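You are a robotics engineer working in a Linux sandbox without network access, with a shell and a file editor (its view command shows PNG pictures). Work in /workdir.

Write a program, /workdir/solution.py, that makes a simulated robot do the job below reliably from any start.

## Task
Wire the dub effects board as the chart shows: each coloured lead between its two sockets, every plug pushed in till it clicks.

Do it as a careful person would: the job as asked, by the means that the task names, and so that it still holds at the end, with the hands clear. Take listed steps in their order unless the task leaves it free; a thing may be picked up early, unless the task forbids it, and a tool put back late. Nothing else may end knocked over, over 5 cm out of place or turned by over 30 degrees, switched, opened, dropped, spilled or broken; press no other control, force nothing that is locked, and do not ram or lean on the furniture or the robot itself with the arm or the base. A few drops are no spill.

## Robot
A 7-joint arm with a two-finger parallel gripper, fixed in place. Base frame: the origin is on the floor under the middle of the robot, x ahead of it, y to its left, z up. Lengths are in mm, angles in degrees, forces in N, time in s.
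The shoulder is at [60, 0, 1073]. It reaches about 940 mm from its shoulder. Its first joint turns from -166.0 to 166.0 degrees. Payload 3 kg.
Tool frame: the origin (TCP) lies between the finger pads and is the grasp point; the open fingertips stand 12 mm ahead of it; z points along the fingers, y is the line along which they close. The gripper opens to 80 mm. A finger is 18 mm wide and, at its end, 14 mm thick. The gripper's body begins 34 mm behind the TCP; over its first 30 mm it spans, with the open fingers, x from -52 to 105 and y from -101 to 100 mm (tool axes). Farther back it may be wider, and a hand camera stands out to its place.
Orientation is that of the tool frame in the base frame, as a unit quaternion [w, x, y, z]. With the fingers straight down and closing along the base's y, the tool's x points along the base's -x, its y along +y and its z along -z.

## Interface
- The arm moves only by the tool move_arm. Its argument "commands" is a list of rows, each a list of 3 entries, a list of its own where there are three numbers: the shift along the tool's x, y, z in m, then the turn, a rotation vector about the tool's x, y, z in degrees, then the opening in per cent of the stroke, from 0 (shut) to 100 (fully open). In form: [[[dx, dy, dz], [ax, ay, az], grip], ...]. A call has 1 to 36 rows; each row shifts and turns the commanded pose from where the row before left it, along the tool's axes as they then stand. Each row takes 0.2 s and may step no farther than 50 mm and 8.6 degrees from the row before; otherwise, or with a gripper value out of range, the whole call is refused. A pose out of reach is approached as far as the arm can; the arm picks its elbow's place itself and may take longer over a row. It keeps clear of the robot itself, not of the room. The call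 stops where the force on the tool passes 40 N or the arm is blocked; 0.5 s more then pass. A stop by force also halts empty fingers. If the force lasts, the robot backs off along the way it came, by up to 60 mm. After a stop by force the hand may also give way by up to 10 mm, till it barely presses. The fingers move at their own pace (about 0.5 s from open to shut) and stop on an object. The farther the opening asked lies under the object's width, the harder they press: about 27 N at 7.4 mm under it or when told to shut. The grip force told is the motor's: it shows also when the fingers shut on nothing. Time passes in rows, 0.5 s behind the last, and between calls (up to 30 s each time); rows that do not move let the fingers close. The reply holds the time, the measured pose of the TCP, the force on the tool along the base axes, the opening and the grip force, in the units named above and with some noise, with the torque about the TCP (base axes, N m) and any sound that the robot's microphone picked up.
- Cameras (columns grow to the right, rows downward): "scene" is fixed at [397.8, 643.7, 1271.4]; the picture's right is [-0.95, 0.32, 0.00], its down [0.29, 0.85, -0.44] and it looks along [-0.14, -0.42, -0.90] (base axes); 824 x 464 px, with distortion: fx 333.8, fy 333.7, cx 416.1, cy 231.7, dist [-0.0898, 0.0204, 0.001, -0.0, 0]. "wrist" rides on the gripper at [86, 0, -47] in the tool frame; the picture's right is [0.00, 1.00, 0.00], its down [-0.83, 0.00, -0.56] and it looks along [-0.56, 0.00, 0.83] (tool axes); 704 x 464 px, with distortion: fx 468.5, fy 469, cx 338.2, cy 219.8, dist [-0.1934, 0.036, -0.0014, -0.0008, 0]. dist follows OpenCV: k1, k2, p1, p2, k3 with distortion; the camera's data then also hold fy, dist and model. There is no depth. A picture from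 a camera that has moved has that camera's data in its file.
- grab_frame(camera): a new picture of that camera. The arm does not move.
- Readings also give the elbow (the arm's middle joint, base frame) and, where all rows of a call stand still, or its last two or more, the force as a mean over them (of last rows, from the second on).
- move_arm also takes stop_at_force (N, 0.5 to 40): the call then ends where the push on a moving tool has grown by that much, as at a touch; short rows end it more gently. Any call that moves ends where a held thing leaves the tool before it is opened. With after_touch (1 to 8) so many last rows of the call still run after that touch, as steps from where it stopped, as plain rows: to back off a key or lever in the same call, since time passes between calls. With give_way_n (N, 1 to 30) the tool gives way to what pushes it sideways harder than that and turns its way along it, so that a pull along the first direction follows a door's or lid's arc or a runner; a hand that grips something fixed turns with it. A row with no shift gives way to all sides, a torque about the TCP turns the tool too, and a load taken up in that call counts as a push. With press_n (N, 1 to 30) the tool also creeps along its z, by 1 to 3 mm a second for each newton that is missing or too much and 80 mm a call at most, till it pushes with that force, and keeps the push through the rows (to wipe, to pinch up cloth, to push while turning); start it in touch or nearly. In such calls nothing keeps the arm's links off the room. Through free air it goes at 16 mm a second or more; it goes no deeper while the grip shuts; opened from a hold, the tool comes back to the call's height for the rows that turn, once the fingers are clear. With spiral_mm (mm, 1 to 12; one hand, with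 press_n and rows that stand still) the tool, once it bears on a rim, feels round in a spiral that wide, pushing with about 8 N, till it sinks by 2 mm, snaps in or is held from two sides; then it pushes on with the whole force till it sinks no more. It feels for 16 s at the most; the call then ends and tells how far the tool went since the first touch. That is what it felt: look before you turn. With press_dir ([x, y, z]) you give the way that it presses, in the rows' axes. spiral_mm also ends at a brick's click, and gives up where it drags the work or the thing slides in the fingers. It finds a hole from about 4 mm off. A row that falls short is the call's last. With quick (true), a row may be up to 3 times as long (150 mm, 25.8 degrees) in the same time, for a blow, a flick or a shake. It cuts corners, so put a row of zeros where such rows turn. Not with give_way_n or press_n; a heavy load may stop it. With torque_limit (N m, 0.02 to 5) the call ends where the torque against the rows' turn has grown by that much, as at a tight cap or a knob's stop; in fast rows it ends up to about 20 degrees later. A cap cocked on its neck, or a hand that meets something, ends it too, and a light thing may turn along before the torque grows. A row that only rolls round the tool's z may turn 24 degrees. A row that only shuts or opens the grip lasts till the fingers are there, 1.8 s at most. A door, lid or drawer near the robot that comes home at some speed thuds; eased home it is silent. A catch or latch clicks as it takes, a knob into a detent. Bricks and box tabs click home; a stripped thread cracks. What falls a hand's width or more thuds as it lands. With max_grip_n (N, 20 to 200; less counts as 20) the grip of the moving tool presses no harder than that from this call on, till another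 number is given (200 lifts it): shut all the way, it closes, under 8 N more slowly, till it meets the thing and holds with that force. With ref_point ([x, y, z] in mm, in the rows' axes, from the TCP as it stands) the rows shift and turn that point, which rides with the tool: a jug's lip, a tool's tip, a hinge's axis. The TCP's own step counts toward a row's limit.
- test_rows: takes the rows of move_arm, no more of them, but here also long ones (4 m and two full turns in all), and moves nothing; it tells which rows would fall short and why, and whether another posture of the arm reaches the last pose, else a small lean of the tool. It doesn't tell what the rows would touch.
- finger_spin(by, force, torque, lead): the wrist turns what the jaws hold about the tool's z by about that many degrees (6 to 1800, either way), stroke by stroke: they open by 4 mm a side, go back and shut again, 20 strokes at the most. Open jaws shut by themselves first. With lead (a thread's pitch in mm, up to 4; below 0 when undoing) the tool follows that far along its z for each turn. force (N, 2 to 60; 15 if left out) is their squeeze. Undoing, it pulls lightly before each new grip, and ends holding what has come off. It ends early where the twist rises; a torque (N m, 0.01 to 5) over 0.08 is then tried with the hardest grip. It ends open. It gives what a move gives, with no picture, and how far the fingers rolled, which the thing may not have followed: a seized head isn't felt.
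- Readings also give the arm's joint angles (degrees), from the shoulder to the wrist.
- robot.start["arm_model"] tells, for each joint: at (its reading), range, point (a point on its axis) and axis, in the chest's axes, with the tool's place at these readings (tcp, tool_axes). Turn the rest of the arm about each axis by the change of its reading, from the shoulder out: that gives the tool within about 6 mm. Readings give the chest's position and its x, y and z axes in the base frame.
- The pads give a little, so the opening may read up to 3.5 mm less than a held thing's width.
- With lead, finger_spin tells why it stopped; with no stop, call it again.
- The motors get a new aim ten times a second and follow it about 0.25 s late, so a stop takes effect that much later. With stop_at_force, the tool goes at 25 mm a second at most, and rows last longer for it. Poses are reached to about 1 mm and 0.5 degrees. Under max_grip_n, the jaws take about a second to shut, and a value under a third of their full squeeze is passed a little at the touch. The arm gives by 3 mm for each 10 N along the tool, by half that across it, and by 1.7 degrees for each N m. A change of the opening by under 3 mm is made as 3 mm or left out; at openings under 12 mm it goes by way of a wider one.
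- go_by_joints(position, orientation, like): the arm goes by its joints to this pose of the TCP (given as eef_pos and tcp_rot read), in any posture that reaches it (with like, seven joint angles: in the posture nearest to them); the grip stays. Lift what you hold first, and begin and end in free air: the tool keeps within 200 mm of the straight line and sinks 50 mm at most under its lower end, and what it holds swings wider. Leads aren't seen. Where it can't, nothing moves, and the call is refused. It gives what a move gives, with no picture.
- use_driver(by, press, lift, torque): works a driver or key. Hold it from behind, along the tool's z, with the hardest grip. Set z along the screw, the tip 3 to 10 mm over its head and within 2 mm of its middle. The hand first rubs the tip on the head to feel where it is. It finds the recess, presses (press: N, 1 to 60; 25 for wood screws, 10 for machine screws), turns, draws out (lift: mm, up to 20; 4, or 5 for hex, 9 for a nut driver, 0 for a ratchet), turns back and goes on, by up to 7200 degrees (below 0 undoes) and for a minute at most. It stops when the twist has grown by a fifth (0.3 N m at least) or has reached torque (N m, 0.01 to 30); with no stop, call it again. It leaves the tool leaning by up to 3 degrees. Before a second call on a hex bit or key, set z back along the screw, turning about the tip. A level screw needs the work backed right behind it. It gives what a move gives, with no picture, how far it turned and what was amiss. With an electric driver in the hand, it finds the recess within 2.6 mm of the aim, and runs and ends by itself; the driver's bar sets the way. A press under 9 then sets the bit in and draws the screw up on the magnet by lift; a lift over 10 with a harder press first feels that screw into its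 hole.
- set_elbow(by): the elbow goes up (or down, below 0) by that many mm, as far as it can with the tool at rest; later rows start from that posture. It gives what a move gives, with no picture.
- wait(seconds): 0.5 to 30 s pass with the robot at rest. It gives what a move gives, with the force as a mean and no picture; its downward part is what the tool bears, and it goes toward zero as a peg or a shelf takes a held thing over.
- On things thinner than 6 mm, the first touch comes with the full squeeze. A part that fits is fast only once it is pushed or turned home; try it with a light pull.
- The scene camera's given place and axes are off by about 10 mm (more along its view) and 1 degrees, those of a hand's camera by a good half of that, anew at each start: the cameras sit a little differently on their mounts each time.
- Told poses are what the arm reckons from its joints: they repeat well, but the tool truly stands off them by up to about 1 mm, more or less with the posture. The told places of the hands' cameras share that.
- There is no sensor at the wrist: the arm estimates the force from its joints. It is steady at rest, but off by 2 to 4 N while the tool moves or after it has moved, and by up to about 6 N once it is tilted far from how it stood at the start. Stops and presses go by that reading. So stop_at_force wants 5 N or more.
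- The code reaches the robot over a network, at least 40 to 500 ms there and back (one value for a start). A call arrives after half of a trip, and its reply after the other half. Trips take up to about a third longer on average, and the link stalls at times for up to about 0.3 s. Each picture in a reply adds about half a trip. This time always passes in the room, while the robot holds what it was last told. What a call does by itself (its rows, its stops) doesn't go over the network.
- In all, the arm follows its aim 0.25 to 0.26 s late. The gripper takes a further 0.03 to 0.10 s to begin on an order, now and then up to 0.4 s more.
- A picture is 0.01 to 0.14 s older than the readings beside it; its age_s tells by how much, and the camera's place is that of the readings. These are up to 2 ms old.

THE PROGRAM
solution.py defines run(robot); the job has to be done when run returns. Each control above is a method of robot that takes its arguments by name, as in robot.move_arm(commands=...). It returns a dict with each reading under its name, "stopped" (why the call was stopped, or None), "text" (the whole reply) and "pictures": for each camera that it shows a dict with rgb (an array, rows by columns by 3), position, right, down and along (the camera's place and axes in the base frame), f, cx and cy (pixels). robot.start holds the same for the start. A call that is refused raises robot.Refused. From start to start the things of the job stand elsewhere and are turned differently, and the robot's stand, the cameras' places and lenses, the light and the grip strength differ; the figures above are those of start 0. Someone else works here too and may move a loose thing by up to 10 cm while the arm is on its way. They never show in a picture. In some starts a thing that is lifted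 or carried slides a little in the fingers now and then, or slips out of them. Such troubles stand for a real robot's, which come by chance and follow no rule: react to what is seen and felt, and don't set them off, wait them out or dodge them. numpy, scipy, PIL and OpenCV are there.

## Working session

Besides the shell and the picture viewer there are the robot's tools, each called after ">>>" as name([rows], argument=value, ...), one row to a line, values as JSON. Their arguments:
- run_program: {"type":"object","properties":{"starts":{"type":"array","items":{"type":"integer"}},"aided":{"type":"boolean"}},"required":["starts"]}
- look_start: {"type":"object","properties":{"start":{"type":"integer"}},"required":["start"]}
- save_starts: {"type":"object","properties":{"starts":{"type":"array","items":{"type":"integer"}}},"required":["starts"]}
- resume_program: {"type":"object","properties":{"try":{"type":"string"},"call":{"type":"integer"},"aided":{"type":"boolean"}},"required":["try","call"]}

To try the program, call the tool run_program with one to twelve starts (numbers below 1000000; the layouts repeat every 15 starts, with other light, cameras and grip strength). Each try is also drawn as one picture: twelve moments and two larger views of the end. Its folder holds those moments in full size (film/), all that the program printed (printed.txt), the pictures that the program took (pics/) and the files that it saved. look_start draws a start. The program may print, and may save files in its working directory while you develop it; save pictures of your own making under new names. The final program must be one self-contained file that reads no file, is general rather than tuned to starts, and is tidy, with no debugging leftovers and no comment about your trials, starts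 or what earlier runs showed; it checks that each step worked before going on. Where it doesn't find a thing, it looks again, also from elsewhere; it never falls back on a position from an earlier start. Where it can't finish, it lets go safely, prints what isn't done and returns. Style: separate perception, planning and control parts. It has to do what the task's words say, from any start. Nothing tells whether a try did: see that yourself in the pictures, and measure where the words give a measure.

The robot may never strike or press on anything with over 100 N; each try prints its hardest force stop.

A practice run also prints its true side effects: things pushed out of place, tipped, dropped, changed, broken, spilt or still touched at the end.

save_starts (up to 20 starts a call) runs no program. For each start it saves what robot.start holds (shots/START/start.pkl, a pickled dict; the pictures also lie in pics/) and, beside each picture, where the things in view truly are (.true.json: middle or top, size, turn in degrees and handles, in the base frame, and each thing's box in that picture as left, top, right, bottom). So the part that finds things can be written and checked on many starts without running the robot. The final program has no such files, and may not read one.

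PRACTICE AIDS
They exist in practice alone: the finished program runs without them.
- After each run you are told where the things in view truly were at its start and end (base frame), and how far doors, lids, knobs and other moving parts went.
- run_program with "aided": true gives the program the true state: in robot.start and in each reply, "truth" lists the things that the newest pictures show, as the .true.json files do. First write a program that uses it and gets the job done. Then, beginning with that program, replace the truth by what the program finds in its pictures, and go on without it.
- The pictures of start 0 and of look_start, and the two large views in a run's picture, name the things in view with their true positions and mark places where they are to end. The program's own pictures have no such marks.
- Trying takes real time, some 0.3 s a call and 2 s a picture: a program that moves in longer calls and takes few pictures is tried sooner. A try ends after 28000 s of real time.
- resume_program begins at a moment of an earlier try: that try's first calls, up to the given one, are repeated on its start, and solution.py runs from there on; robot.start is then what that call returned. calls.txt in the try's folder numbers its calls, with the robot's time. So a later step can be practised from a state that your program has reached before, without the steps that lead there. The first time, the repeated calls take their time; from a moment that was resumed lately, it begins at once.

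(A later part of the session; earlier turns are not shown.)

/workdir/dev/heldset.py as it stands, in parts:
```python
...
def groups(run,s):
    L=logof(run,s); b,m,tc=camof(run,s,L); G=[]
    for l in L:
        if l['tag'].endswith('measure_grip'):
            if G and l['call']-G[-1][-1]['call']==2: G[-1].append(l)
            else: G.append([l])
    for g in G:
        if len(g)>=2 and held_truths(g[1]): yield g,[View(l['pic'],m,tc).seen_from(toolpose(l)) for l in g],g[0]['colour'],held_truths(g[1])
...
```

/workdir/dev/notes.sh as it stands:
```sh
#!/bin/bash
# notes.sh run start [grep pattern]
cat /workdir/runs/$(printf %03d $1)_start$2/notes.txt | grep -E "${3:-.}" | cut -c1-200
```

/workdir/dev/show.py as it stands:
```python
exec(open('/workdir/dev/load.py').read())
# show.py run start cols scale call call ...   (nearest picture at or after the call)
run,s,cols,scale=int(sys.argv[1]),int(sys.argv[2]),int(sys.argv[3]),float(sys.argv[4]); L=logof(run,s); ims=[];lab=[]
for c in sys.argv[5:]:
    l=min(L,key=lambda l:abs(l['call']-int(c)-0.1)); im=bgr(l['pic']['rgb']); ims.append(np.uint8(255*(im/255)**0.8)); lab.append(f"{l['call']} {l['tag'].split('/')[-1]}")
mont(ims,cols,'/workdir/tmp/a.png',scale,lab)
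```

```bash
cd /workdir; dev/notes.sh 17 12 | grep -v "plug_again\|height_in_socket\|stopped in row" | tail -110
```

```text
[227] held_plug sw94 reach52.5 grip(0.0,6.2) tip[52.5  0.4  3. ] sc1.04 n3 T:sw90 reach53.0 grip(-0.0,5.2) tip[53.  -0.   5.1]
[231] swing_upright t469 at(-205,-35,60) F(0,0,0) gap14.1 q(51,36,21,106,-38,56,-40)
[234] held_plug sw6 reach53.3 grip(-6.4,6.3) tip[-1.2  0.3 59.3] sc1.25 n2 T:sw5 reach52.9 grip(-4.3,6.1) tip[ 0.1 -0.4 58.8]
[238] lay_out t493 at(158,0,138) F(0,-2,-1) gap14.1 q(24,24,8,112,-4,45,79)
[242] held_plug sw6 reach53.1 grip(-6.3,6.4) tip[-0.5  0.4 59.2] sc1.32 n2 T:sw5 reach52.5 grip(-4.8,6.1) tip[-0.   0.5 58.4]
[247] feed_pin ECHO OUT yaw-180 t508 at(152,0,48) F(1,-5,1) gap14.1 q(30,33,3,113,-14,34,89)
[253]    ! move_arm  snap t515 at(153,0,29) F(-1,0,8) gap14.1 q(30,35,3,113,-14,31,89)
[255] push_home ECHO OUT True t517 at(152,0,28) F(1,1,6) gap14.1 q(30,35,3,113,-14,31,89)
[263] look_round white (323,0,345) ['(302,24,-30)h-23d5s0.98'] T:(303,24,-32)t82 (158,0,9)t1
[272] pick open28 slide0 cost0.0 yaw-22 dz1.2 t553 at(290,28,13) F(-2,-1,-2) gap13.7 q(6,49,18,92,-20,42,-81)
[275] held_plug sw85 reach50.5 grip(0.2,3.6) tip[50.5 -0.1  8.3] sc1.35 n2 T:sw82 reach50.7 grip(0.4,3.0) tip[50.6 -0.1  9.9]
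[279] swing_upright t573 at(204,-36,57) F(0,-2,-1) gap14.1 q(29,33,-7,110,30,49,46)
[282] held_plug sw8 reach48.9 grip(-4.7,6.4) tip[ 2.2  0.8 54.8] sc1.23 n2 T:sw7 reach49.2 grip(-4.8,6.3) tip[ 1.5  0.1 55.1]
[286] held_plug sw9 reach49.0 grip(-4.6,6.4) tip[ 2.6  0.3 54.8] sc1.44 n2 T:sw8 reach48.8 grip(-4.2,6.3) tip[ 2.9  0.5 54.6]
[291] feed_pin RETURN yaw-180 t594 at(107,80,44) F(0,-5,2) gap14.1 q(51,44,-14,95,2,41,84)
[306]    ! move_arm  snap t623 at(107,80,21) F(0,2,14) gap14.1 q(49,46,-12,95,1,38,85)
[308] push_home RETURN True t625 at(107,80,21) F(1,3,8) gap14.1 q(49,46,-12,95,1,38,85)
[312] wire white ======== t638 at(110,77,208) F(1,-1,-3) gap23.9 q(50,29,-14,93,-2,58,84)
[316] look_round green (-434,-72,-33) ['(-395,-84,-33)h-96d-1s1.00', '(-435,-80,-33)h-96d-0s1.00'] T:(-435,-80,-33)t90 (-395,-84,-33)t90
[325] pick open28 slide0 cost0.0 yaw-96 dz1.3 t663 at(-393,-71,13) F(0,-2,-3) gap13.9 q(74,44,9,98,-11,38,50)
[328] held_plug sw87 reach51.7 grip(-0.0,5.9) tip[51.6  0.2  8.3] sc1.19 n2 T:sw90 reach52.2 grip(0.0,5.7) tip[52.1  0.2  5.8]
[332] swing_upright t682 at(-204,-36,60) F(2,-1,-3) gap14.1 q(48,37,24,106,-40,56,-38)
[335] held_plug sw6 reach52.5 grip(-6.1,6.3) tip[-1.1  0.3 58.6] sc1.36 n2 T:sw5 reach51.9 grip(-3.8,6.0) tip[ 0.7 -0.6 57.7]
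[338] lay_out t698 at(-57,78,140) F(0,0,-1) gap14.1 q(28,36,27,95,-20,53,-72)
[342] held_plug sw6 reach52.8 grip(-5.9,6.4) tip[-0.1  0.3 58.9] sc1.34 n2 T:sw5 reach51.2 grip(-3.1,6.0) tip[ 1.8 -0.6 57. ]
[347] feed_pin CH 2 yaw0 t713 at(-51,80,48) F(1,0,-1) gap14.1 q(26,46,27,95,-18,44,-77)
[355]    ! move_arm  snap t724 at(-51,80,28) F(-2,0,8) gap14.1 q(26,48,26,94,-19,42,-76)
[357] push_home CH 2 True t726 at(-51,80,27) F(1,2,6) gap14.1 q(26,48,26,95,-20,42,-76)
[366] look_round green (-290,24,345) ['(-218,-16,-32)h-112d13s1.00'] T:(-218,-17,-32)t84 (-56,80,9)t1
[370] grip_standing t762 at(-57,80,30) F(0,0,4) gap13.9 q(45,45,7,94,-8,42,-80)
[370] grip_in t762 at(-57,80,30) F(0,0,4) gap13.9 q(45,45,7,94,-8,42,-80)
[378]    ! move_arm  pop t772 at(-56,79,105) F(0,-3,-3) gap13.7 q(44,37,8,96,-7,48,-80)
[378] pull_out t772 at(-56,79,105) F(0,-3,-3) gap13.7 q(44,37,8,96,-7,48,-80)
[382] lay_out t794 at(-55,80,139) F(1,-1,0) gap13.7 q(42,34,10,95,-7,52,-80)
[386] held_plug sw6 reach64.4 grip(-4.8,6.2) tip[ 1.5 -0.1 70.3] sc1.32 n2 T:sw4 reach61.1 grip(-0.0,5.7) tip[ 4.1 -0.9 66.7]
[386] SETBACK insert/stand_upright the plug sits badly in the fingers t797 at(-56,80,159) F(1,-2,-1) gap13.7 q(41,32,11,94,-6,54,-81)
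[391] put_down t820 at(-264,70,87) F(1,-3,-3) gap44.7 q(57,46,13,82,-12,53,-61)
[398] inspect 6 {} [] (-235,-29,-32) (-248,56,-32) (112,80,9) (158,0,9) (-117,0,9) (-67,0,9) (119,0,9) (57,81,9) (346,8,-33) (380,-10,-33)
[398] recover t837 at(-57,-58,219) F(0,-1,-2) gap79.8 q(32,4,23,129,-15,43,70)
[403] look_round green (-265,70,-28) ['(-249,56,-33)h64d-1s0.98', '(-235,-29,-32)h-32d1s0.92'] T:(-235,-29,-32)t90 (-248,56,-32)t90
[412] pick open28 slide0 cost0.0 yaw64 dz1.3 t863 at(-254,44,14) F(0,-1,-4) gap13.7 q(50,51,21,89,-23,44,-119)
[415] held_plug sw93 reach50.8 grip(0.0,6.4) tip[50.7  0.8  3.7] sc1.24 n2 T:sw90 reach52.4 grip(-0.0,5.7) tip[52.4  0.2  5.6]
[419] swing_upright t882 at(-204,-34,60) F(0,-1,-2) gap13.9 q(73,34,-4,107,-22,50,-50)
[422] held_plug sw4 reach54.0 grip(-6.8,6.2) tip[-3.   0.1 60.1] sc1.17 n2 T:sw4 reach54.6 grip(-6.8,6.2) tip[-3.   0.2 60.7]
[425] lay_out t899 at(-55,81,140) F(-2,-2,2) gap13.9 q(52,33,-1,95,1,51,-85)
[429] held_plug sw8 reach54.2 grip(-6.9,6.7) tip[ 1.   0.4 60.4] sc1.41 n2 T:sw8 reach53.9 grip(-6.2,6.6) tip[ 1.3 -0.  60. ]
[434] feed_pin CH 2 yaw0 t914 at(-48,80,50) F(-2,-1,2) gap13.9 q(46,42,2,96,10,42,-94)
[440]    ! move_arm  snap t920 at(-48,80,31) F(1,-1,8) gap13.9 q(46,44,3,96,10,40,-94)
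[442] push_home CH 2 True t923 at(-48,80,30) F(1,1,6) gap13.9 q(46,44,3,96,10,40,-94)
[450] look_round green (-290,54,345) ['(-198,104,-23)h-143d28s0.99'] T:(-198,104,-22)t66 (-56,80,9)t1
[459] pick open28 slide0 cost0.0 yaw-141 dz0.8 t961 at(-188,112,23) F(2,-1,-2) gap13.9 q(71,56,-14,76,15,50,60)
[462] held_plug sw64 reach50.0 grip(1.4,2.8) tip[46.4  0.3 24.7] sc1.12 n2 T:sw66 reach51.7 grip(1.9,1.4) tip[49.2 -0.5 22.5]
[466] swing_upright t980 at(-204,-35,54) F(1,-2,-2) gap14.1 q(68,34,2,107,-26,50,-47)
[469] held_plug sw5 reach49.2 grip(-2.8,5.9) tip[ 1.5  0.4 55. ] sc1.37 n2 T:sw4 reach48.1 grip(-0.5,5.7) tip[ 2.9  0.  53.8]
[473] held_plug sw6 reach49.1 grip(-2.9,6.0) tip[ 2.3  0.2 54.8] sc1.44 n2 T:sw5 reach47.5 grip(-0.2,5.7) tip[ 3.7 -0.7 53.1]
[478] feed_pin SIREN OUT yaw0 t1002 at(69,0,45) F(0,0,-1) gap14.1 q(33,32,6,115,6,34,-102)
[488]    ! move_arm  snap t1014 at(68,0,25) F(-2,-1,17) gap14.1 q(34,34,5,115,5,31,-101)
[490] push_home SIREN OUT True t1016 at(68,-1,25) F(3,3,6) gap14.1 q(34,34,5,115,5,30,-101)
[494] wire green ======== t1029 at(67,-3,211) F(0,-2,-2) gap23.9 q(31,15,8,113,5,53,-99)
[498] look_round yellow (384,-4,-33) ['(380,-9,-34)h-116d0s1.00', '(345,8,-34)h-115d-0s1.00'] T:(346,8,-33)t90 (380,-10,-33)t90
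[507] pick open28 slide0 cost0.4 yaw-114 dz0.0 t1056 at(350,19,12) F(1,-2,-3) gap13.7 q(26,51,-11,87,13,44,-11)
[510] held_plug sw90 reach51.4 grip(0.0,4.8) tip[51.4 -0.3  4.9] sc1.20 n2 T:sw90 reach52.3 grip(0.0,4.3) tip[52.3 -0.9  4.4]
[514] swing_upright t1075 at(204,-36,58) F(-1,-3,-3) gap14.1 q(38,34,-17,109,36,52,42)
[517] held_plug sw6 reach51.8 grip(-5.8,6.3) tip[-0.8  0.7 57.8] sc1.49 n2 T:sw5 reach52.5 grip(-6.9,6.3) tip[-2.3  0.6 58.6]
[521] lay_out t1098 at(-112,80,140) F(1,-1,0) gap14.1 q(52,35,3,93,-2,52,-78)
[525] held_plug sw6 reach52.4 grip(-5.8,6.3) tip[-0.   0.5 58.4] sc1.32 n2 T:sw6 reach52.7 grip(-4.9,6.2) tip[ 0.3 -0.4 58.7]
[530] feed_pin CH 1 yaw0 t1112 at(-106,80,48) F(0,-4,3) gap14.1 q(49,43,6,94,4,42,-84)
[538]    ! move_arm  snap t1123 at(-105,80,29) F(0,2,13) gap14.1 q(50,45,5,94,4,40,-85)
[540] push_home CH 1 True t1125 at(-105,80,28) F(2,4,6) gap14.1 q(50,45,5,94,4,40,-85)
[548] look_round yellow (-290,24,345) ['(-255,84,-32)h-149d2s1.00'] T:(-112,80,9)t1 (-256,84,-32)t86
[557] pick open28 slide0 cost0.0 yaw-150 dz1.6 t1164 at(-245,90,13) F(1,-1,-2) gap13.7 q(75,56,-12,76,14,49,73)
[560] held_plug sw83 reach50.7 grip(0.1,4.9) tip[50.4  0.7 10.9] sc1.11 n2 T:sw86 reach51.1 grip(0.1,4.6) tip[51.1  0.2  8.1]
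[563] SETBACK stand_upright/swing_upright the fingers don't hold just a plug's barrel t1178 at(-220,-35,24) F(0,0,-2) gap0.0 q(25,44,39,118,-2,21,-79)
[565] recover t1187 at(-220,-36,209) F(2,-2,0) gap23.9 q(11,23,55,119,8,41,-78)
[570] look_round yellow (-220,-35,24) ['(-203,-5,-32)h-90d-1s1.00'] T:(-112,80,9)t1 (-202,-4,-33)t90
[574] grip_standing t1208 at(-113,81,34) F(-1,-1,8) gap13.9 q(47,46,10,91,-10,44,-73)
[574] grip_in t1208 at(-113,81,34) F(-1,-1,8) gap13.9 q(47,46,10,91,-10,44,-73)
[582]    ! move_arm  pop t1216 at(-111,81,57) F(-2,-1,-3) gap13.9 q(47,43,10,92,-10,45,-74)
[583] pull_out t1219 at(-111,81,107) F(1,-4,-2) gap13.9 q(46,38,11,93,-9,50,-74)
[587] lay_out t1240 at(-112,79,140) F(0,-2,-1) gap13.9 q(45,35,13,93,-9,53,-74)
[591] held_plug sw-2 reach57.5 grip(1.0,5.7) tip[-0.9  0.8 63.2] sc1.40 n2 T:sw4 reach58.1 grip(-0.4,5.7) tip[ 3.4 -0.5 63.7]
[596] feed_pin CH 1 yaw0 t1255 at(-113,80,54) F(0,-2,2) gap13.9 q(47,44,10,92,-12,46,-72)
[603]    ! move_arm  snap t1262 at(-113,80,34) F(0,2,14) gap13.9 q(48,46,10,91,-13,44,-71)
[605] push_home CH 1 True t1265 at(-113,80,34) F(2,4,5) gap13.9 q(48,46,10,91,-13,44,-71)
[613] look_round yellow (-290,54,345) ['(-206,25,-33)h-98d0s1.00'] T:(-112,80,9)t0 (-205,26,-33)t90
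[617] grip_standing t1297 at(-114,81,33) F(-2,1,8) gap13.9 q(47,46,10,92,-10,43,-74)
[617] grip_in t1297 at(-114,81,33) F(-2,1,8) gap13.9 q(47,46,10,92,-10,43,-74)
[623]    ! move_arm  pop t1304 at(-114,80,53) F(1,0,0) gap13.9 q(47,43,10,93,-10,44,-74)
[624] pull_out t1306 at(-113,79,101) F(1,-3,-1) gap13.9 q(46,38,11,94,-9,49,-74)
[628] lay_out t1327 at(-112,79,140) F(0,0,-1) gap13.9 q(44,35,13,93,-10,52,-74)
[632] held_plug sw2 reach58.6 grip(1.2,5.6) tip[ 3.8  0.2 64.2] sc1.19 n2 T:sw2 reach58.4 grip(2.9,5.6) tip[ 5.  -0.1 63.9]
[637] feed_pin CH 1 yaw0 t1343 at(-113,80,54) F(1,-2,2) gap13.9 q(44,44,12,93,-8,44,-76)
[644]    ! move_arm  snap t1350 at(-114,80,34) F(-1,0,14) gap13.9 q(45,46,12,92,-9,43,-75)
[646] push_home CH 1 True t1352 at(-114,80,34) F(1,2,6) gap13.9 q(45,46,12,92,-9,43,-75)
[654] look_round yellow (-290,24,345) ['(-219,55,-33)h-120d4s1.00'] T:(-111,80,9)t0 (-219,55,-32)t86
[658] grip_standing t1386 at(-114,81,33) F(-1,0,10) gap13.9 q(47,46,10,91,-10,44,-74)
[658] grip_in t1386 at(-114,81,33) F(-1,0,10) gap13.9 q(47,46,10,91,-10,44,-74)
[664]    ! move_arm  pop t1392 at(-114,81,54) F(-2,-2,-1) gap13.9 q(47,44,10,92,-10,45,-74)
[665] pull_out t1394 at(-113,81,101) F(1,0,-1) gap13.9 q(46,39,11,93,-9,49,-74)
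[669] lay_out t1416 at(-112,81,140) F(0,-1,-1) gap13.9 q(46,36,12,92,-8,53,-75)
[673] held_plug sw-0 reach57.9 grip(1.2,5.7) tip[ 0.9  1.1 63.6] sc1.37 n2 T:sw4 reach57.5 grip(1.0,5.6) tip[ 5.1 -0.8 63. ]
[678] feed_pin CH 1 yaw0 t1431 at(-114,81,53) F(3,-1,1) gap13.9 q(46,44,11,92,-11,46,-73)
[687]    ! move_arm  snap t1443 at(-114,81,34) F(1,1,13) gap13.9 q(46,46,11,91,-12,44,-72)
[689] push_home CH 1 True t1445 at(-114,80,33) F(2,5,5) gap13.9 q(47,46,10,91,-11,44,-73)
[697] look_round yellow (-290,-16,345) ['(-208,32,-32)h-104d3s0.99'] T:(-111,80,9)t0 (-208,33,-32)t86
[701] grip_standing t1476 at(-115,81,33) F(-1,-2,8) gap13.9 q(48,46,9,91,-10,44,-73)
[701] grip_in t1476 at(-115,81,33) F(-1,-2,8) gap13.9 q(48,46,9,91,-10,44,-73)
[708]    ! move_arm  pop t1484 at(-113,81,55) F(-1,-2,0) gap13.9 q(47,44,10,92,-10,45,-73)
[709] pull_out t1486 at(-114,80,105) F(3,-2,-3) gap13.9 q(46,38,11,93,-10,50,-74)
[712] END t1501 at(-292,54,344) F(4,-1,-2) gap13.9 q(59,34,17,64,-10,83,-61) cpu112
```

```bash
cd /workdir && for s in 9 10 11 13 14 15 16 37 39; do echo "== $s"; dev/notes.sh 17 $s "SETBACK|False|grip_in|END|pop|thud|Trace|make_sure|passed|blocked"; done
```

```text
== 9
[100] feed_pin SEND yaw-180 t199 at(53,80,43) F(0,-1,4) gap14.1 q(87,30,-37,130,26,29,75)
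[108] push_home SEND True t207 at(53,80,24) F(2,2,3) gap14.1 q(85,32,-34,129,28,27,74)
[112] height_in_socket SEND 1.0
[227] SETBACK stand_upright/swing_upright the fingers don't hold just a plug's barrel t459 at(-235,-34,47) F(-1,0,2) gap0.0 q(28,30,47,142,12,6,-77)
[327] push_home RETURN False t672 at(109,80,26) F(4,3,5) gap14.1 q(29,27,10,129,-21,26,102)
[533] END t1083 at(-56,-57,254) F(1,0,1) gap80.0 q(19,-31,45,150,16,50,56) cpu91
== 10
[102] feed_pin SEND yaw-180 t185 at(52,80,47) F(1,-2,4) gap13.8 q(68,45,-24,95,16,44,84)
[111] push_home SEND True t194 at(53,80,28) F(3,4,5) gap13.8 q(67,47,-23,95,16,41,83)
[115] height_in_socket SEND 1.0
[509] END t978 at(-56,-57,257) F(0,1,0) gap79.9 q(46,2,14,124,-13,50,72) cpu84
== 11
[187] SETBACK stand_upright the plug sits badly in the fingers t313 at(291,18,68) F(-1,0,0) gap13.3 q(16,27,0,119,0,34,-144)
[225] feed_pin SEND yaw-180 t394 at(50,80,51) F(-2,-2,5) gap13.7 q(85,38,-42,119,34,36,66)
[233] push_home SEND True t400 at(49,80,31) F(1,3,3) gap13.7 q(84,40,-40,118,35,34,65)
[237] height_in_socket SEND 0.0
[573] END t950 at(-56,-57,256) F(0,0,-2) gap79.9 q(11,-22,44,145,10,47,52) cpu96
== 13
[176] SETBACK pick_up/pick the fingers don't hold just a plug's barrel t317 at(335,0,-27) F(3,0,2) gap23.8 q(14,40,-1,114,2,26,-172)
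[192] SETBACK pick_up/pick something is in the fingers' way t355 at(258,81,-23) F(2,1,3) gap22.5 q(20,44,2,106,-4,30,-183)
[227] feed_pin SEND yaw-180 t435 at(49,80,51) F(2,0,7) gap13.8 q(89,40,-46,118,40,39,62)
[237] push_home SEND True t446 at(49,80,32) F(5,2,5) gap14.0 q(87,43,-44,118,42,37,61)
[241] height_in_socket SEND 1.0
[541] END t987 at(-56,-57,256) F(2,0,0) gap79.8 q(9,-24,46,145,11,47,52) cpu87
== 14
[101] feed_pin SEND yaw-180 t186 at(49,80,48) F(-1,1,4) gap13.8 q(60,41,-28,106,20,38,68)
[109] push_home SEND True t194 at(49,80,28) F(3,3,6) gap13.8 q(59,43,-27,106,20,36,68)
[113] height_in_socket SEND 1.5
[504] END t944 at(-55,-58,256) F(0,0,1) gap80.0 q(20,-10,23,138,-5,44,51) cpu86
== 15
[213] feed_pin SEND yaw-180 t428 at(46,80,57) F(-1,0,6) gap13.4 q(84,43,-40,107,35,44,70)
[221] push_home SEND True t436 at(46,80,38) F(2,2,5) gap13.4 q(83,44,-38,107,36,42,70)
[225] height_in_socket SEND 0.5
[479]    ! move_arm stopped in row 3: the force on the tool passed its limit at 57 N (the  pop t970 at(-100,76,123) F(2,0,2) gap69.1 q(76,28,-18,110,23,38,-60)
[479] SETBACK look_round the arm didn't get there t970 at(-100,76,123) F(2,0,2) gap69.1 q(76,28,-18,110,23,38,-60)
[487] height_in_socket SEND 2.5
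[540] height_in_socket SEND 2.5
[600] END t1208 at(-56,-58,255) F(0,-1,1) gap80.0 q(35,-6,26,134,-9,48,72) cpu96
== 16
[106] feed_pin SEND yaw-180 t192 at(49,80,51) F(1,0,3) gap14.1 q(80,39,-43,118,35,37,61)
[114] push_home SEND True t200 at(49,81,31) F(4,2,4) gap14.1 q(79,41,-40,118,36,34,60)
[118] height_in_socket SEND 1.5
[136] SETBACK stand_upright/swing_upright the fingers don't hold just a plug's barrel t243 at(-235,-26,80) F(0,1,1) gap0.0 q(54,16,12,137,-7,25,19)
[297] SETBACK pick_up/measure_grip the fingers don't hold just a plug's barrel t553 at(313,27,17) F(0,1,-1) gap0.0 q(-9,42,21,106,-24,36,-89)
[547] END t1034 at(-57,-57,256) F(0,1,-1) gap80.2 q(-8,-31,57,146,24,48,36) cpu91
== 37
[194] feed_pin SEND yaw-180 t383 at(51,80,45) F(0,2,3) gap14.0 q(83,46,-43,107,36,42,67)
[202] push_home SEND True t392 at(51,80,25) F(2,3,4) gap14.0 q(81,48,-41,106,37,40,67)
[206] height_in_socket SEND 0.5
[305] push_home RETURN False t598 at(104,80,29) F(5,4,5) gap14.0 q(42,38,-5,108,-4,34,86)
[516] END t1013 at(-57,-58,256) F(0,1,2) gap79.9 q(25,-9,29,136,-6,47,63) cpu85
== 39
[200] feed_pin SEND yaw-180 t365 at(51,80,46) F(0,2,1) gap13.9 q(90,31,-39,130,27,30,76)
[208] push_home SEND True t372 at(51,80,26) F(3,3,2) gap13.9 q(87,33,-36,129,29,27,74)
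[212] height_in_socket SEND 0.5
[510] END t926 at(-56,-58,255) F(-2,0,-1) gap80.0 q(20,-31,44,150,16,50,56) cpu84
```

```bash
cd /workdir && awk -F'[][]' '$2>=455 && $2<=500' runs/017_start15/notes.txt | cut -c1-230; awk -F'[][]' '$2>=468 && $2<=482' runs/017_start15/moves.txt | cut -c1-200; python3 dev/show.py 17 12 3 0.7 366 570 613 654 697 548
```

```text
[456] held_plug sw3 reach54.0 grip(-6.7,6.1) tip[-3.8  0.3 59.9] sc1.38 n2 T:sw3 reach54.4 grip(-5.4,6.0) tip[-2.7  0.2 60.3]
[461] feed_pin CH 1 yaw0 t942 at(-105,80,50) F(-1,-2,4) gap13.7 q(76,39,-17,103,22,41,-90)
[467]    ! move_arm  snap t948 at(-105,80,31) F(-1,-1,11) gap13.7 q(75,41,-16,103,22,39,-90)
[469] push_home CH 1 True t950 at(-105,80,30) F(1,3,6) gap13.7 q(75,41,-16,103,22,38,-90)
[473]    ! move_arm stopped in row 1: the force on the tool changed by as much as was aske  t959 at(-105,78,102) F(-1,-1,-5) gap23.7 q(74,33,-17,105,20,44,-88)
[474]    ! move_arm stopped in row 4: the force on the tool changed by as much as was aske  t961 at(-100,76,88) F(-1,-3,-2) gap23.7 q(68,34,-10,104,16,44,-113)
[475]    ! move_arm stopped in row 1: the force on the tool changed by as much as was aske  t962 at(-101,75,90) F(-2,-3,-4) gap23.7 q(68,33,-10,104,16,45,-112)
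[477]    ! move_arm stopped in row 2: the force on the tool changed by as much as was aske  t967 at(-101,76,97) F(2,0,-2) gap23.7 q(79,32,-21,108,23,38,-58)
[478]    ! move_arm stopped in row 1: the force on the tool changed by as much as was aske  t968 at(-102,77,98) F(2,-1,-4) gap23.7 q(79,32,-20,109,23,38,-58)
[478] height_in_socket CH 1 2.5
[479]    ! move_arm stopped in row 3: the force on the tool passed its limit at 57 N (the  pop t970 at(-100,76,123) F(2,0,2) gap69.1 q(76,28,-18,110,23,38,-60)
[479] SETBACK look_round the arm didn't get there t970 at(-100,76,123) F(2,0,2) gap69.1 q(76,28,-18,110,23,38,-60)
[487] height_in_socket SIREN OUT 2.5
[487] height_in_socket CH 2 None
[487] height_in_socket SEND 2.5
[487] inspect 8 {} [] (67,0,11) (13,68,9) (113,79,9) (159,-1,9) (-117,0,9) (-64,0,9) (57,80,9) (120,0,9) (-290,-26,-32) (-111,80,9)
[487] recover t986 at(-55,-58,220) F(0,0,1) gap80.0 q(27,-3,33,136,-11,43,73)
[492] look_round yellow (-290,24,345) ['(-292,-26,-31)h-123d-3s1.00'] T:(-290,-26,-32)t90 (-111,80,9)t0
[494] plug_again (-293,-26,-31)h-125d-3s1.00 T:(-290,-26,-32)t90 (-111,80,9)t0
[496] plug_again (-293,-26,-32)h-125d-1s0.95 T:(-290,-26,-32)t90 (-111,80,9)t0
[468] insert/push_home move_arm 1 t949 aim[-104.9   78.4   26.3] at[-105.5   80.2   29.8] F[ 0.8  0.6 11.5] gap13.7 q(75,41,-16,103,22,38,-90)  
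[469] insert/push_home move_arm 1 t950 aim[-104.9   78.1   23.7] at[-105.4   80.1   29.8] F[-1.1  2.8  5.5] gap13.7 q(75,41,-16,103,22,38,-90)  
[470] insert/release move_arm 1 t952 aim[-104.7   78.2   27.1] at[-105.2   80.1   30.1] F[ 1.6 -0.6  2.2] gap23.7 q(75,41,-16,103,22,38,-90)  
[471] insert/release move_arm 18 t957 aim[-104.7   78.2   27.1] at[-105.    78.9   95.9] F[-0.5  0.2 -2.9] gap23.7 q(75,34,-17,104,19,44,-88)  
[473] release/withdraw move_arm 5 t959 aim[-104.7   78.2   97.1] at[-105.    78.4  101.6] F[-0.1 -1.8 -4.8] gap23.7 q(74,33,-17,105,20,44,-88)  stopped in row 1: the force on the tool 
[474] release/withdraw move_arm 4 t961 aim[-105.    78.4  101.6] at[-99.7  76.2  87.6] F[ 1.3 -2.9 -2.5] gap23.7 q(68,34,-10,104,16,44,-113)  stopped in row 4: the force on the tool 
[475] release/withdraw move_arm 5 t962 aim[-99.7  76.2  87.6] at[-100.6   75.1   89.8] F[ 0.8 -3.9 -4.1] gap23.7 q(68,33,-10,104,16,45,-112)  stopped in row 1: the force on the tool 
[476] release/withdraw move_arm 8 t965 aim[-100.6   75.1   89.8] at[-101.9   76.3   82.2] F[ 0.4 -0.4  1.3] gap23.7 q(79,34,-21,108,23,37,-57)  
[477] release/withdraw move_arm 6 t967 aim[-100.6   75.1   79.8] at[-100.9   76.1   96.6] F[ 1.1  1.  -2.1] gap23.7 q(79,32,-21,108,23,38,-58)  stopped in row 2: the force on the tool 
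[478] release/withdraw move_arm 5 t968 aim[-100.9   76.1   96.6] at[-101.6   76.8   97.8] F[ 1.7  0.7 -3.6] gap23.7 q(79,32,-20,109,23,38,-58)  stopped in row 1: the force on the tool 
[479] wire/look_round move_arm 21 t970 aim[-101.6   76.8   97.8] at[-100.1   75.7  123.4] F[0.8 1.5 2.1] gap69.1 q(76,28,-18,110,23,38,-60) pop stopped in row 3: the force on the tool 
[480] recover/withdraw move_arm 4 t974 aim[-100.1   75.7  123.4] at[-99.4  75.5 206.3] F[0.3 0.3 0.4] gap80.0 q(80,21,-23,108,17,48,-55)  
[481] recover/inspect move_arm 9 t977 aim[-100.1   75.7  210. ] at[ 55.1 -57.7 220.9] F[-0.  -1.1  0.5] gap80.0 q(72,-6,-28,139,6,41,-55)  
```

View /workdir/tmp/a.png

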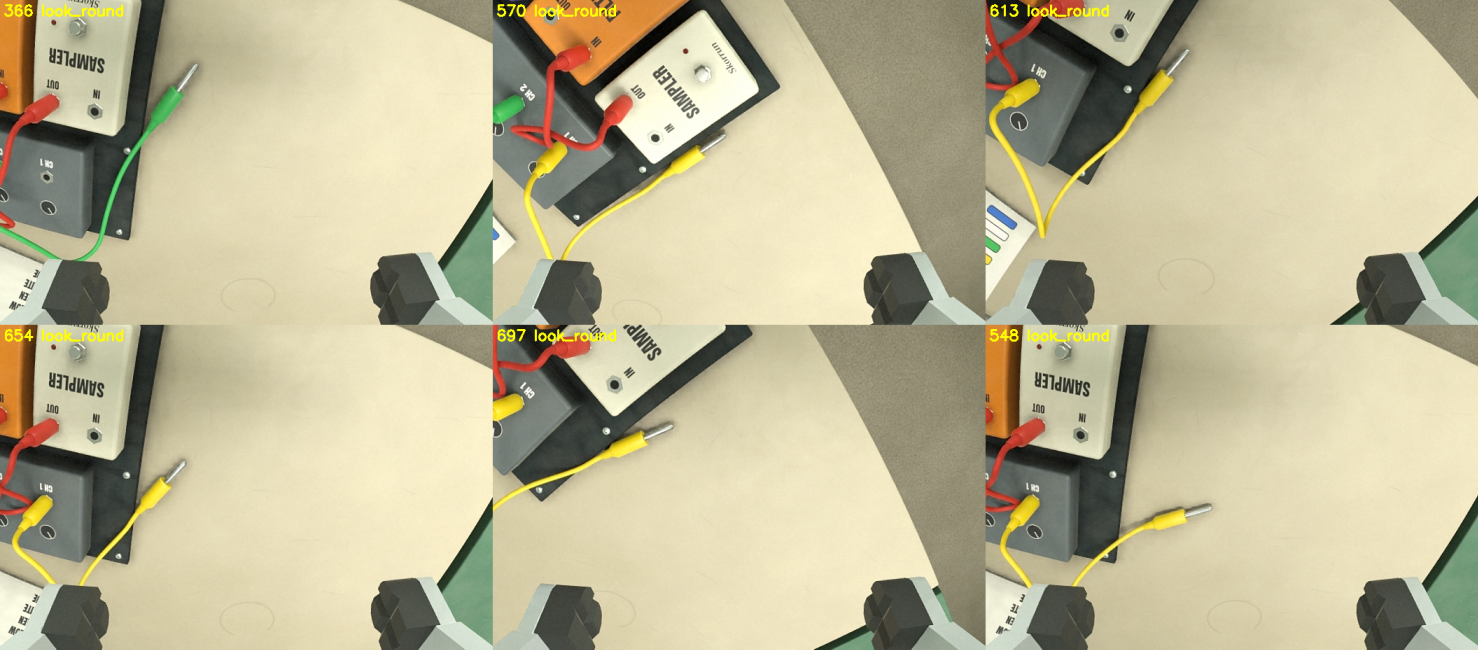

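```bash
cd /workdir && cat > tmp/t46.py <<'E'
import re,glob,sys
rows={}
for d in sorted(glob.glob(sys.argv[1])):
    L=open(d+'/notes.txt').read().split('\n'); st=None
    for i,l in enumerate(L):
        if 'lay_out t' in l: st='laid'
        m=re.search(r'push_home (.*) True',l)
        if m and st=='laid': st=m.group(1)
        m=re.search(r'look_round (\w+) \((\S+),(\S+),\S+\) \[(.*)\]',l)
        if m and st and st!='laid':
            p=re.search(r'\((-?\d+),(-?\d+),(-?\d+)\)h(-?\d+)d(-?\d+)',m.group(4))
            nxt=[x for x in L[i+1:i+8] if re.search('pick |grip_in|SETBACK|look_round',x)]
            res='ok' if nxt and ' pick ' in nxt[0] else ('RELAY' if nxt and 'grip_in' in nxt[0] else 'FAIL')
            rows.setdefault((m.group(1),st),[]).append((d[5:].replace('_start','.'),m.group(3),p.groups() if p else None,res)); st=None
for k,v in rows.items():
    print(k)
    print('   '+'; '.join(f"{a[1:]} a{b} ({p[0]},{p[1]},{p[2]})h{p[3]} {'' if r=='ok' else r}" if p else f'{a} none' for a,b,p,r in v))
E
python3 tmp/t46.py 'runs/01[457]_*'; dev/notes.sh 17 12 find_leads;  dev/notes.sh 17 11 find_leads; cat runs/017_*/notes.txt | grep find_leads | cut -c1-150
```

```text
('blue', 'ECHO IN')
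   14.0 a0 (311,30,-29)h29 ; 14.1 a0 (321,73,-33)h44 ; 14.2 a0 (312,-63,-31)h-47 ; 14.3 a0 (326,67,-32)h41 ; 15.2 a0 (322,-81,-33)h-46 ; 15.3 a0 (270,26,-30)h-24 ; 15.4 a0 (308,29,-28)h18 ; 15.5 a0 (296,45,-26)h-10 ; 15.6 a0 (312,-11,-27)h25 ; 15.7 a0 (284,36,-29)h-13 ; 15.8 a-40 (331,-14,-27)h8 ; 15.9 a0 (298,53,-26)h31 ; 17.10 a0 (313,-9,-24)h-24 ; 17.11 a0 (308,24,-27)h17 ; 17.12 a0 (309,-68,-33)h-47 ; 17.13 a0 (343,10,-32)h48 FAIL; 17.14 a0 (296,29,-30)h38 ; 17.15 a0 (312,38,-28)h28 ; 17.16 a0 (313,46,-32)h38 ; 17.37 a0 (288,38,-30)h-14 ; 17.39 a0 (277,40,-30)h-12 ; 17.9 a0 (275,44,-29)h-12 
('red', 'SAMPLER OUT')
   14.0 a30 (-324,0,-17)h130 ; 14.1 a0 (-329,27,-29)h153 FAIL; 14.2 a0 (-316,-34,-27)h142 ; 14.3 a0 (-307,-62,-31)h-131 ; 15.2 a0 (-315,-36,-27)h155 ; 15.3 a0 (-320,-87,-32)h-132 ; 15.4 a0 (-312,20,-27)h162 ; 15.5 a0 (-313,41,-30)h142 ; 15.6 a-40 (-334,-41,-32)h-140 ; 15.7 a0 (-286,36,-31)h-162 ; 15.8 a0 (-291,103,-34)h119 ; 15.9 a30 (-221,105,-30)h101 RELAY; 15.9 a0 (-285,-1,-30)h-177 ; 17.10 a0 (-261,33,-31)h-154 ; 17.11 a0 (-272,-55,-30)h134 ; 17.12 a0 (-308,54,-28)h-173 ; 17.13 a0 (-305,43,-30)h-170 ; 17.14 a0 (-297,-11,-28)h-158 ; 17.15 a0 (-310,-15,-27)h134 ; 17.16 a-40 (-292,12,-29)h-158 ; 17.37 a0 (-328,62,-33)h139 ; 17.39 a0 (-281,29,-30)h-164 ; 17.9 a0 (-284,95,-32)h118 
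('white', 'ECHO OUT')
   14.0 a0 (310,50,-26)h-35 ; 14.1 a0 (348,-60,-32)h-45 ; 14.3 a0 (305,35,-28)h-15 ; 15.2 a-40 (315,-102,-32)h-61 ; 15.3 a0 (303,39,-28)h-13 ; 15.4 a0 (328,44,-26)h-4 ; 15.5 a0 (363,-14,-31)h-41 FAIL; 15.6 a0 (311,-29,-29)h15 ; 15.7 a0 (300,51,-28)h-7 ; 15.8 a-40 (314,12,-27)h-31 ; 17.10 a0 (285,116,-30)h62 ; 17.11 a0 (303,59,-27)h-14 ; 17.12 a0 (302,24,-30)h-23 ; 17.13 a0 (326,27,-29)h-26 ; 17.14 a0 (321,70,-32)h-7 ; 17.15 a0 (307,54,-26)h-16 ; 17.16 a0 (324,22,-24)h-21 ; 17.37 a0 (331,-110,-31)h-58 ; 17.39 a0 (298,50,-30)h-4 ; 17.9 a-40 (224,-143,-30)h-95 
('green', 'CH 2')
   14.0 a48 (-239,-12,-31)h-126 ; 14.1 a8 (-181,87,-15)h-138 ; 14.2 a48 (-241,38,-31)h-131 ; 14.3 a8 (-229,99,-33)h-155 ; 15.2 a48 (-229,21,-31)h-124 ; 15.3 a48 (-295,140,-33)h154 RELAY; 15.3 a8 (-261,53,-31)h-151 ; 15.4 a48 (-256,48,-22)h-151 ; 15.5 a48 (-235,21,-30)h-126 ; 15.6 a48 (-242,18,-31)h-128 ; 15.7 a48 (-216,-18,-29)h-114 RELAY; 15.7 a78 (-203,103,-22)h-141 ; 15.8 a48 (-227,103,-30)h-158 ; 15.9 a48 (-232,111,-31)h-158 ; 17.10 a24 (-210,23,-20)h159 ; 17.11 a24 (-222,95,-31)h-154 ; 17.12 a24 (-218,-16,-32)h-112 RELAY; 17.12 a54 (-198,104,-23)h-143 ; 17.13 a24 (-214,73,-28)h-149 ; 17.14 a24 (-208,78,-28)h-146 ; 17.15 a24 (-234,20,-29)h-125 ; 17.16 a24 (-280,132,-32)h144 ; 17.37 a24 (-240,6,-32)h-126 ; 17.39 a24 (-210,77,-27)h-145 ; 17.9 a24 (-218,88,-29)h-149 
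('yellow', 'CH 1')
   14.0 a78 (-313,14,-31)h-136 ; 14.1 a48 (-298,14,-32)h-135 ; 14.2 a48 (-289,-3,-32)h-126 ; 15.2 a48 (-286,-11,-31)h-122 ; 15.3 a48 (-283,68,-32)h-146 ; 15.4 a48 (-293,4,-33)h-128 ; 15.5 a48 (-301,8,-33)h-132 ; 15.6 a48 (-303,-9,-31)h-124 ; 015.7 none; 15.7 a8 (-279,68,-33)h-150 ; 15.8 a48 (-258,96,-32)h-157 ; 15.9 a48 (-283,-12,-33)h-124 ; 17.10 a24 (-288,-14,-32)h-124 ; 17.11 a24 (-285,-15,-32)h-125 ; 17.12 a24 (-255,84,-32)h-149 ; 17.12 a54 (-206,25,-33)h-98 RELAY; 17.12 a24 (-219,55,-33)h-120 RELAY; 17.12 a-16 (-208,32,-32)h-104 RELAY; 17.13 a24 (-284,-11,-33)h-124 ; 17.14 a24 (-295,-24,-33)h-125 ; 17.15 a24 (-292,-26,-31)h-123 ; 17.16 a24 (-291,-9,-32)h-125 ; 17.37 a24 (-299,61,-31)h-151 ; 17.39 a24 (-293,-24,-33)h-123 ; 17.9 a24 (-271,-46,-32)h-115 
[20] find_leads red(-225,-92,-33) yellow(384,-4,-33) green(-434,-72,-33) white(-316,-14,-33) blue(272,-13,-33)
[20] find_leads red(-220,32,-32) yellow(392,-66,-32) green(-452,-71,-32) white(-323,-55,-32) blue(221,-34,-32)
[20] find_leads red(-253,26,-32) yellow(373,-72,-32) green(-455,-68,-32) white(-366,27,-32) blue(242,53,-32)
[20] find_leads red(-220,32,-32) yellow(392,-66,-32) green(-452,-71,-32) white(-323,-55,-32) blue(221,-34,-32)
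[20] find_leads red(-225,-92,-33) yellow(384,-4,-33) green(-434,-72,-33) white(-316,-14,-33) blue(272,-13,-33)
[20] find_leads red(-207,-78,-33) yellow(357,-1,-33) green(-459,-84,-33) white(-351,-61,-33) blue(221,-41,-33)
[19] find_leads red(-230,23,-33) yellow(354,-82,-33) green(-444,-27,-33) white(-309,-39,-33) blue(205,-68,-33)
[20] find_leads red(-232,-28,-32) yellow(354,-93,-32) green(-425,-62,-32) white(-325,-1,-32) blue(255,-57,-32)
[19] find_leads red(-275,-29,-32) yellow(387,33,-32) green(-467,40,-32) white(-313,69,-32) blue(245,22,-32)
[20] find_leads red(-246,-41,-32) yellow(375,29,-32) green(-410,-32,-32) white(-327,-60,-32) blue(255,-66,-32)
[20] find_leads red(-207,-78,-32) yellow(346,18,-32) green(-461,24,-32) white(-370,-34,-32) blue(243,-70,-32)
[19] find_leads red(-246,-73,-33) yellow(384,29,-33) green(-421,23,-33) white(-331,-23,-33) blue(202,-71,-33)
```

```bash
cd /workdir && cat dev/show.py; ls runs/017_start15/film; python3 dev/show.py 17 15 3 0.75 454 456 472 483 485 487
```

```text
exec(open('/workdir/dev/load.py').read())
# show.py run start cols scale call call ...   (nearest picture at or after the call)
run,s,cols,scale=int(sys.argv[1]),int(sys.argv[2]),int(sys.argv[3]),float(sys.argv[4]); L=logof(run,s); ims=[];lab=[]
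for c in sys.argv[5:]:
    l=min(L,key=lambda l:abs(l['call']-int(c)-0.1)); im=bgr(l['pic']['rgb']); ims.append(np.uint8(255*(im/255)**0.8)); lab.append(f"{l['call']} {l['tag'].split('/')[-1]}")
mont(ims,cols,'/workdir/tmp/a.png',scale,lab)
00_0s.png
01_29s.png
02_74s.png
03_139s.png
04_203s.png
05_292s.png
06_406s.png
07_558s.png
08_737s.png
09_915s.png
10_1078s.png
11_1208s.png
```

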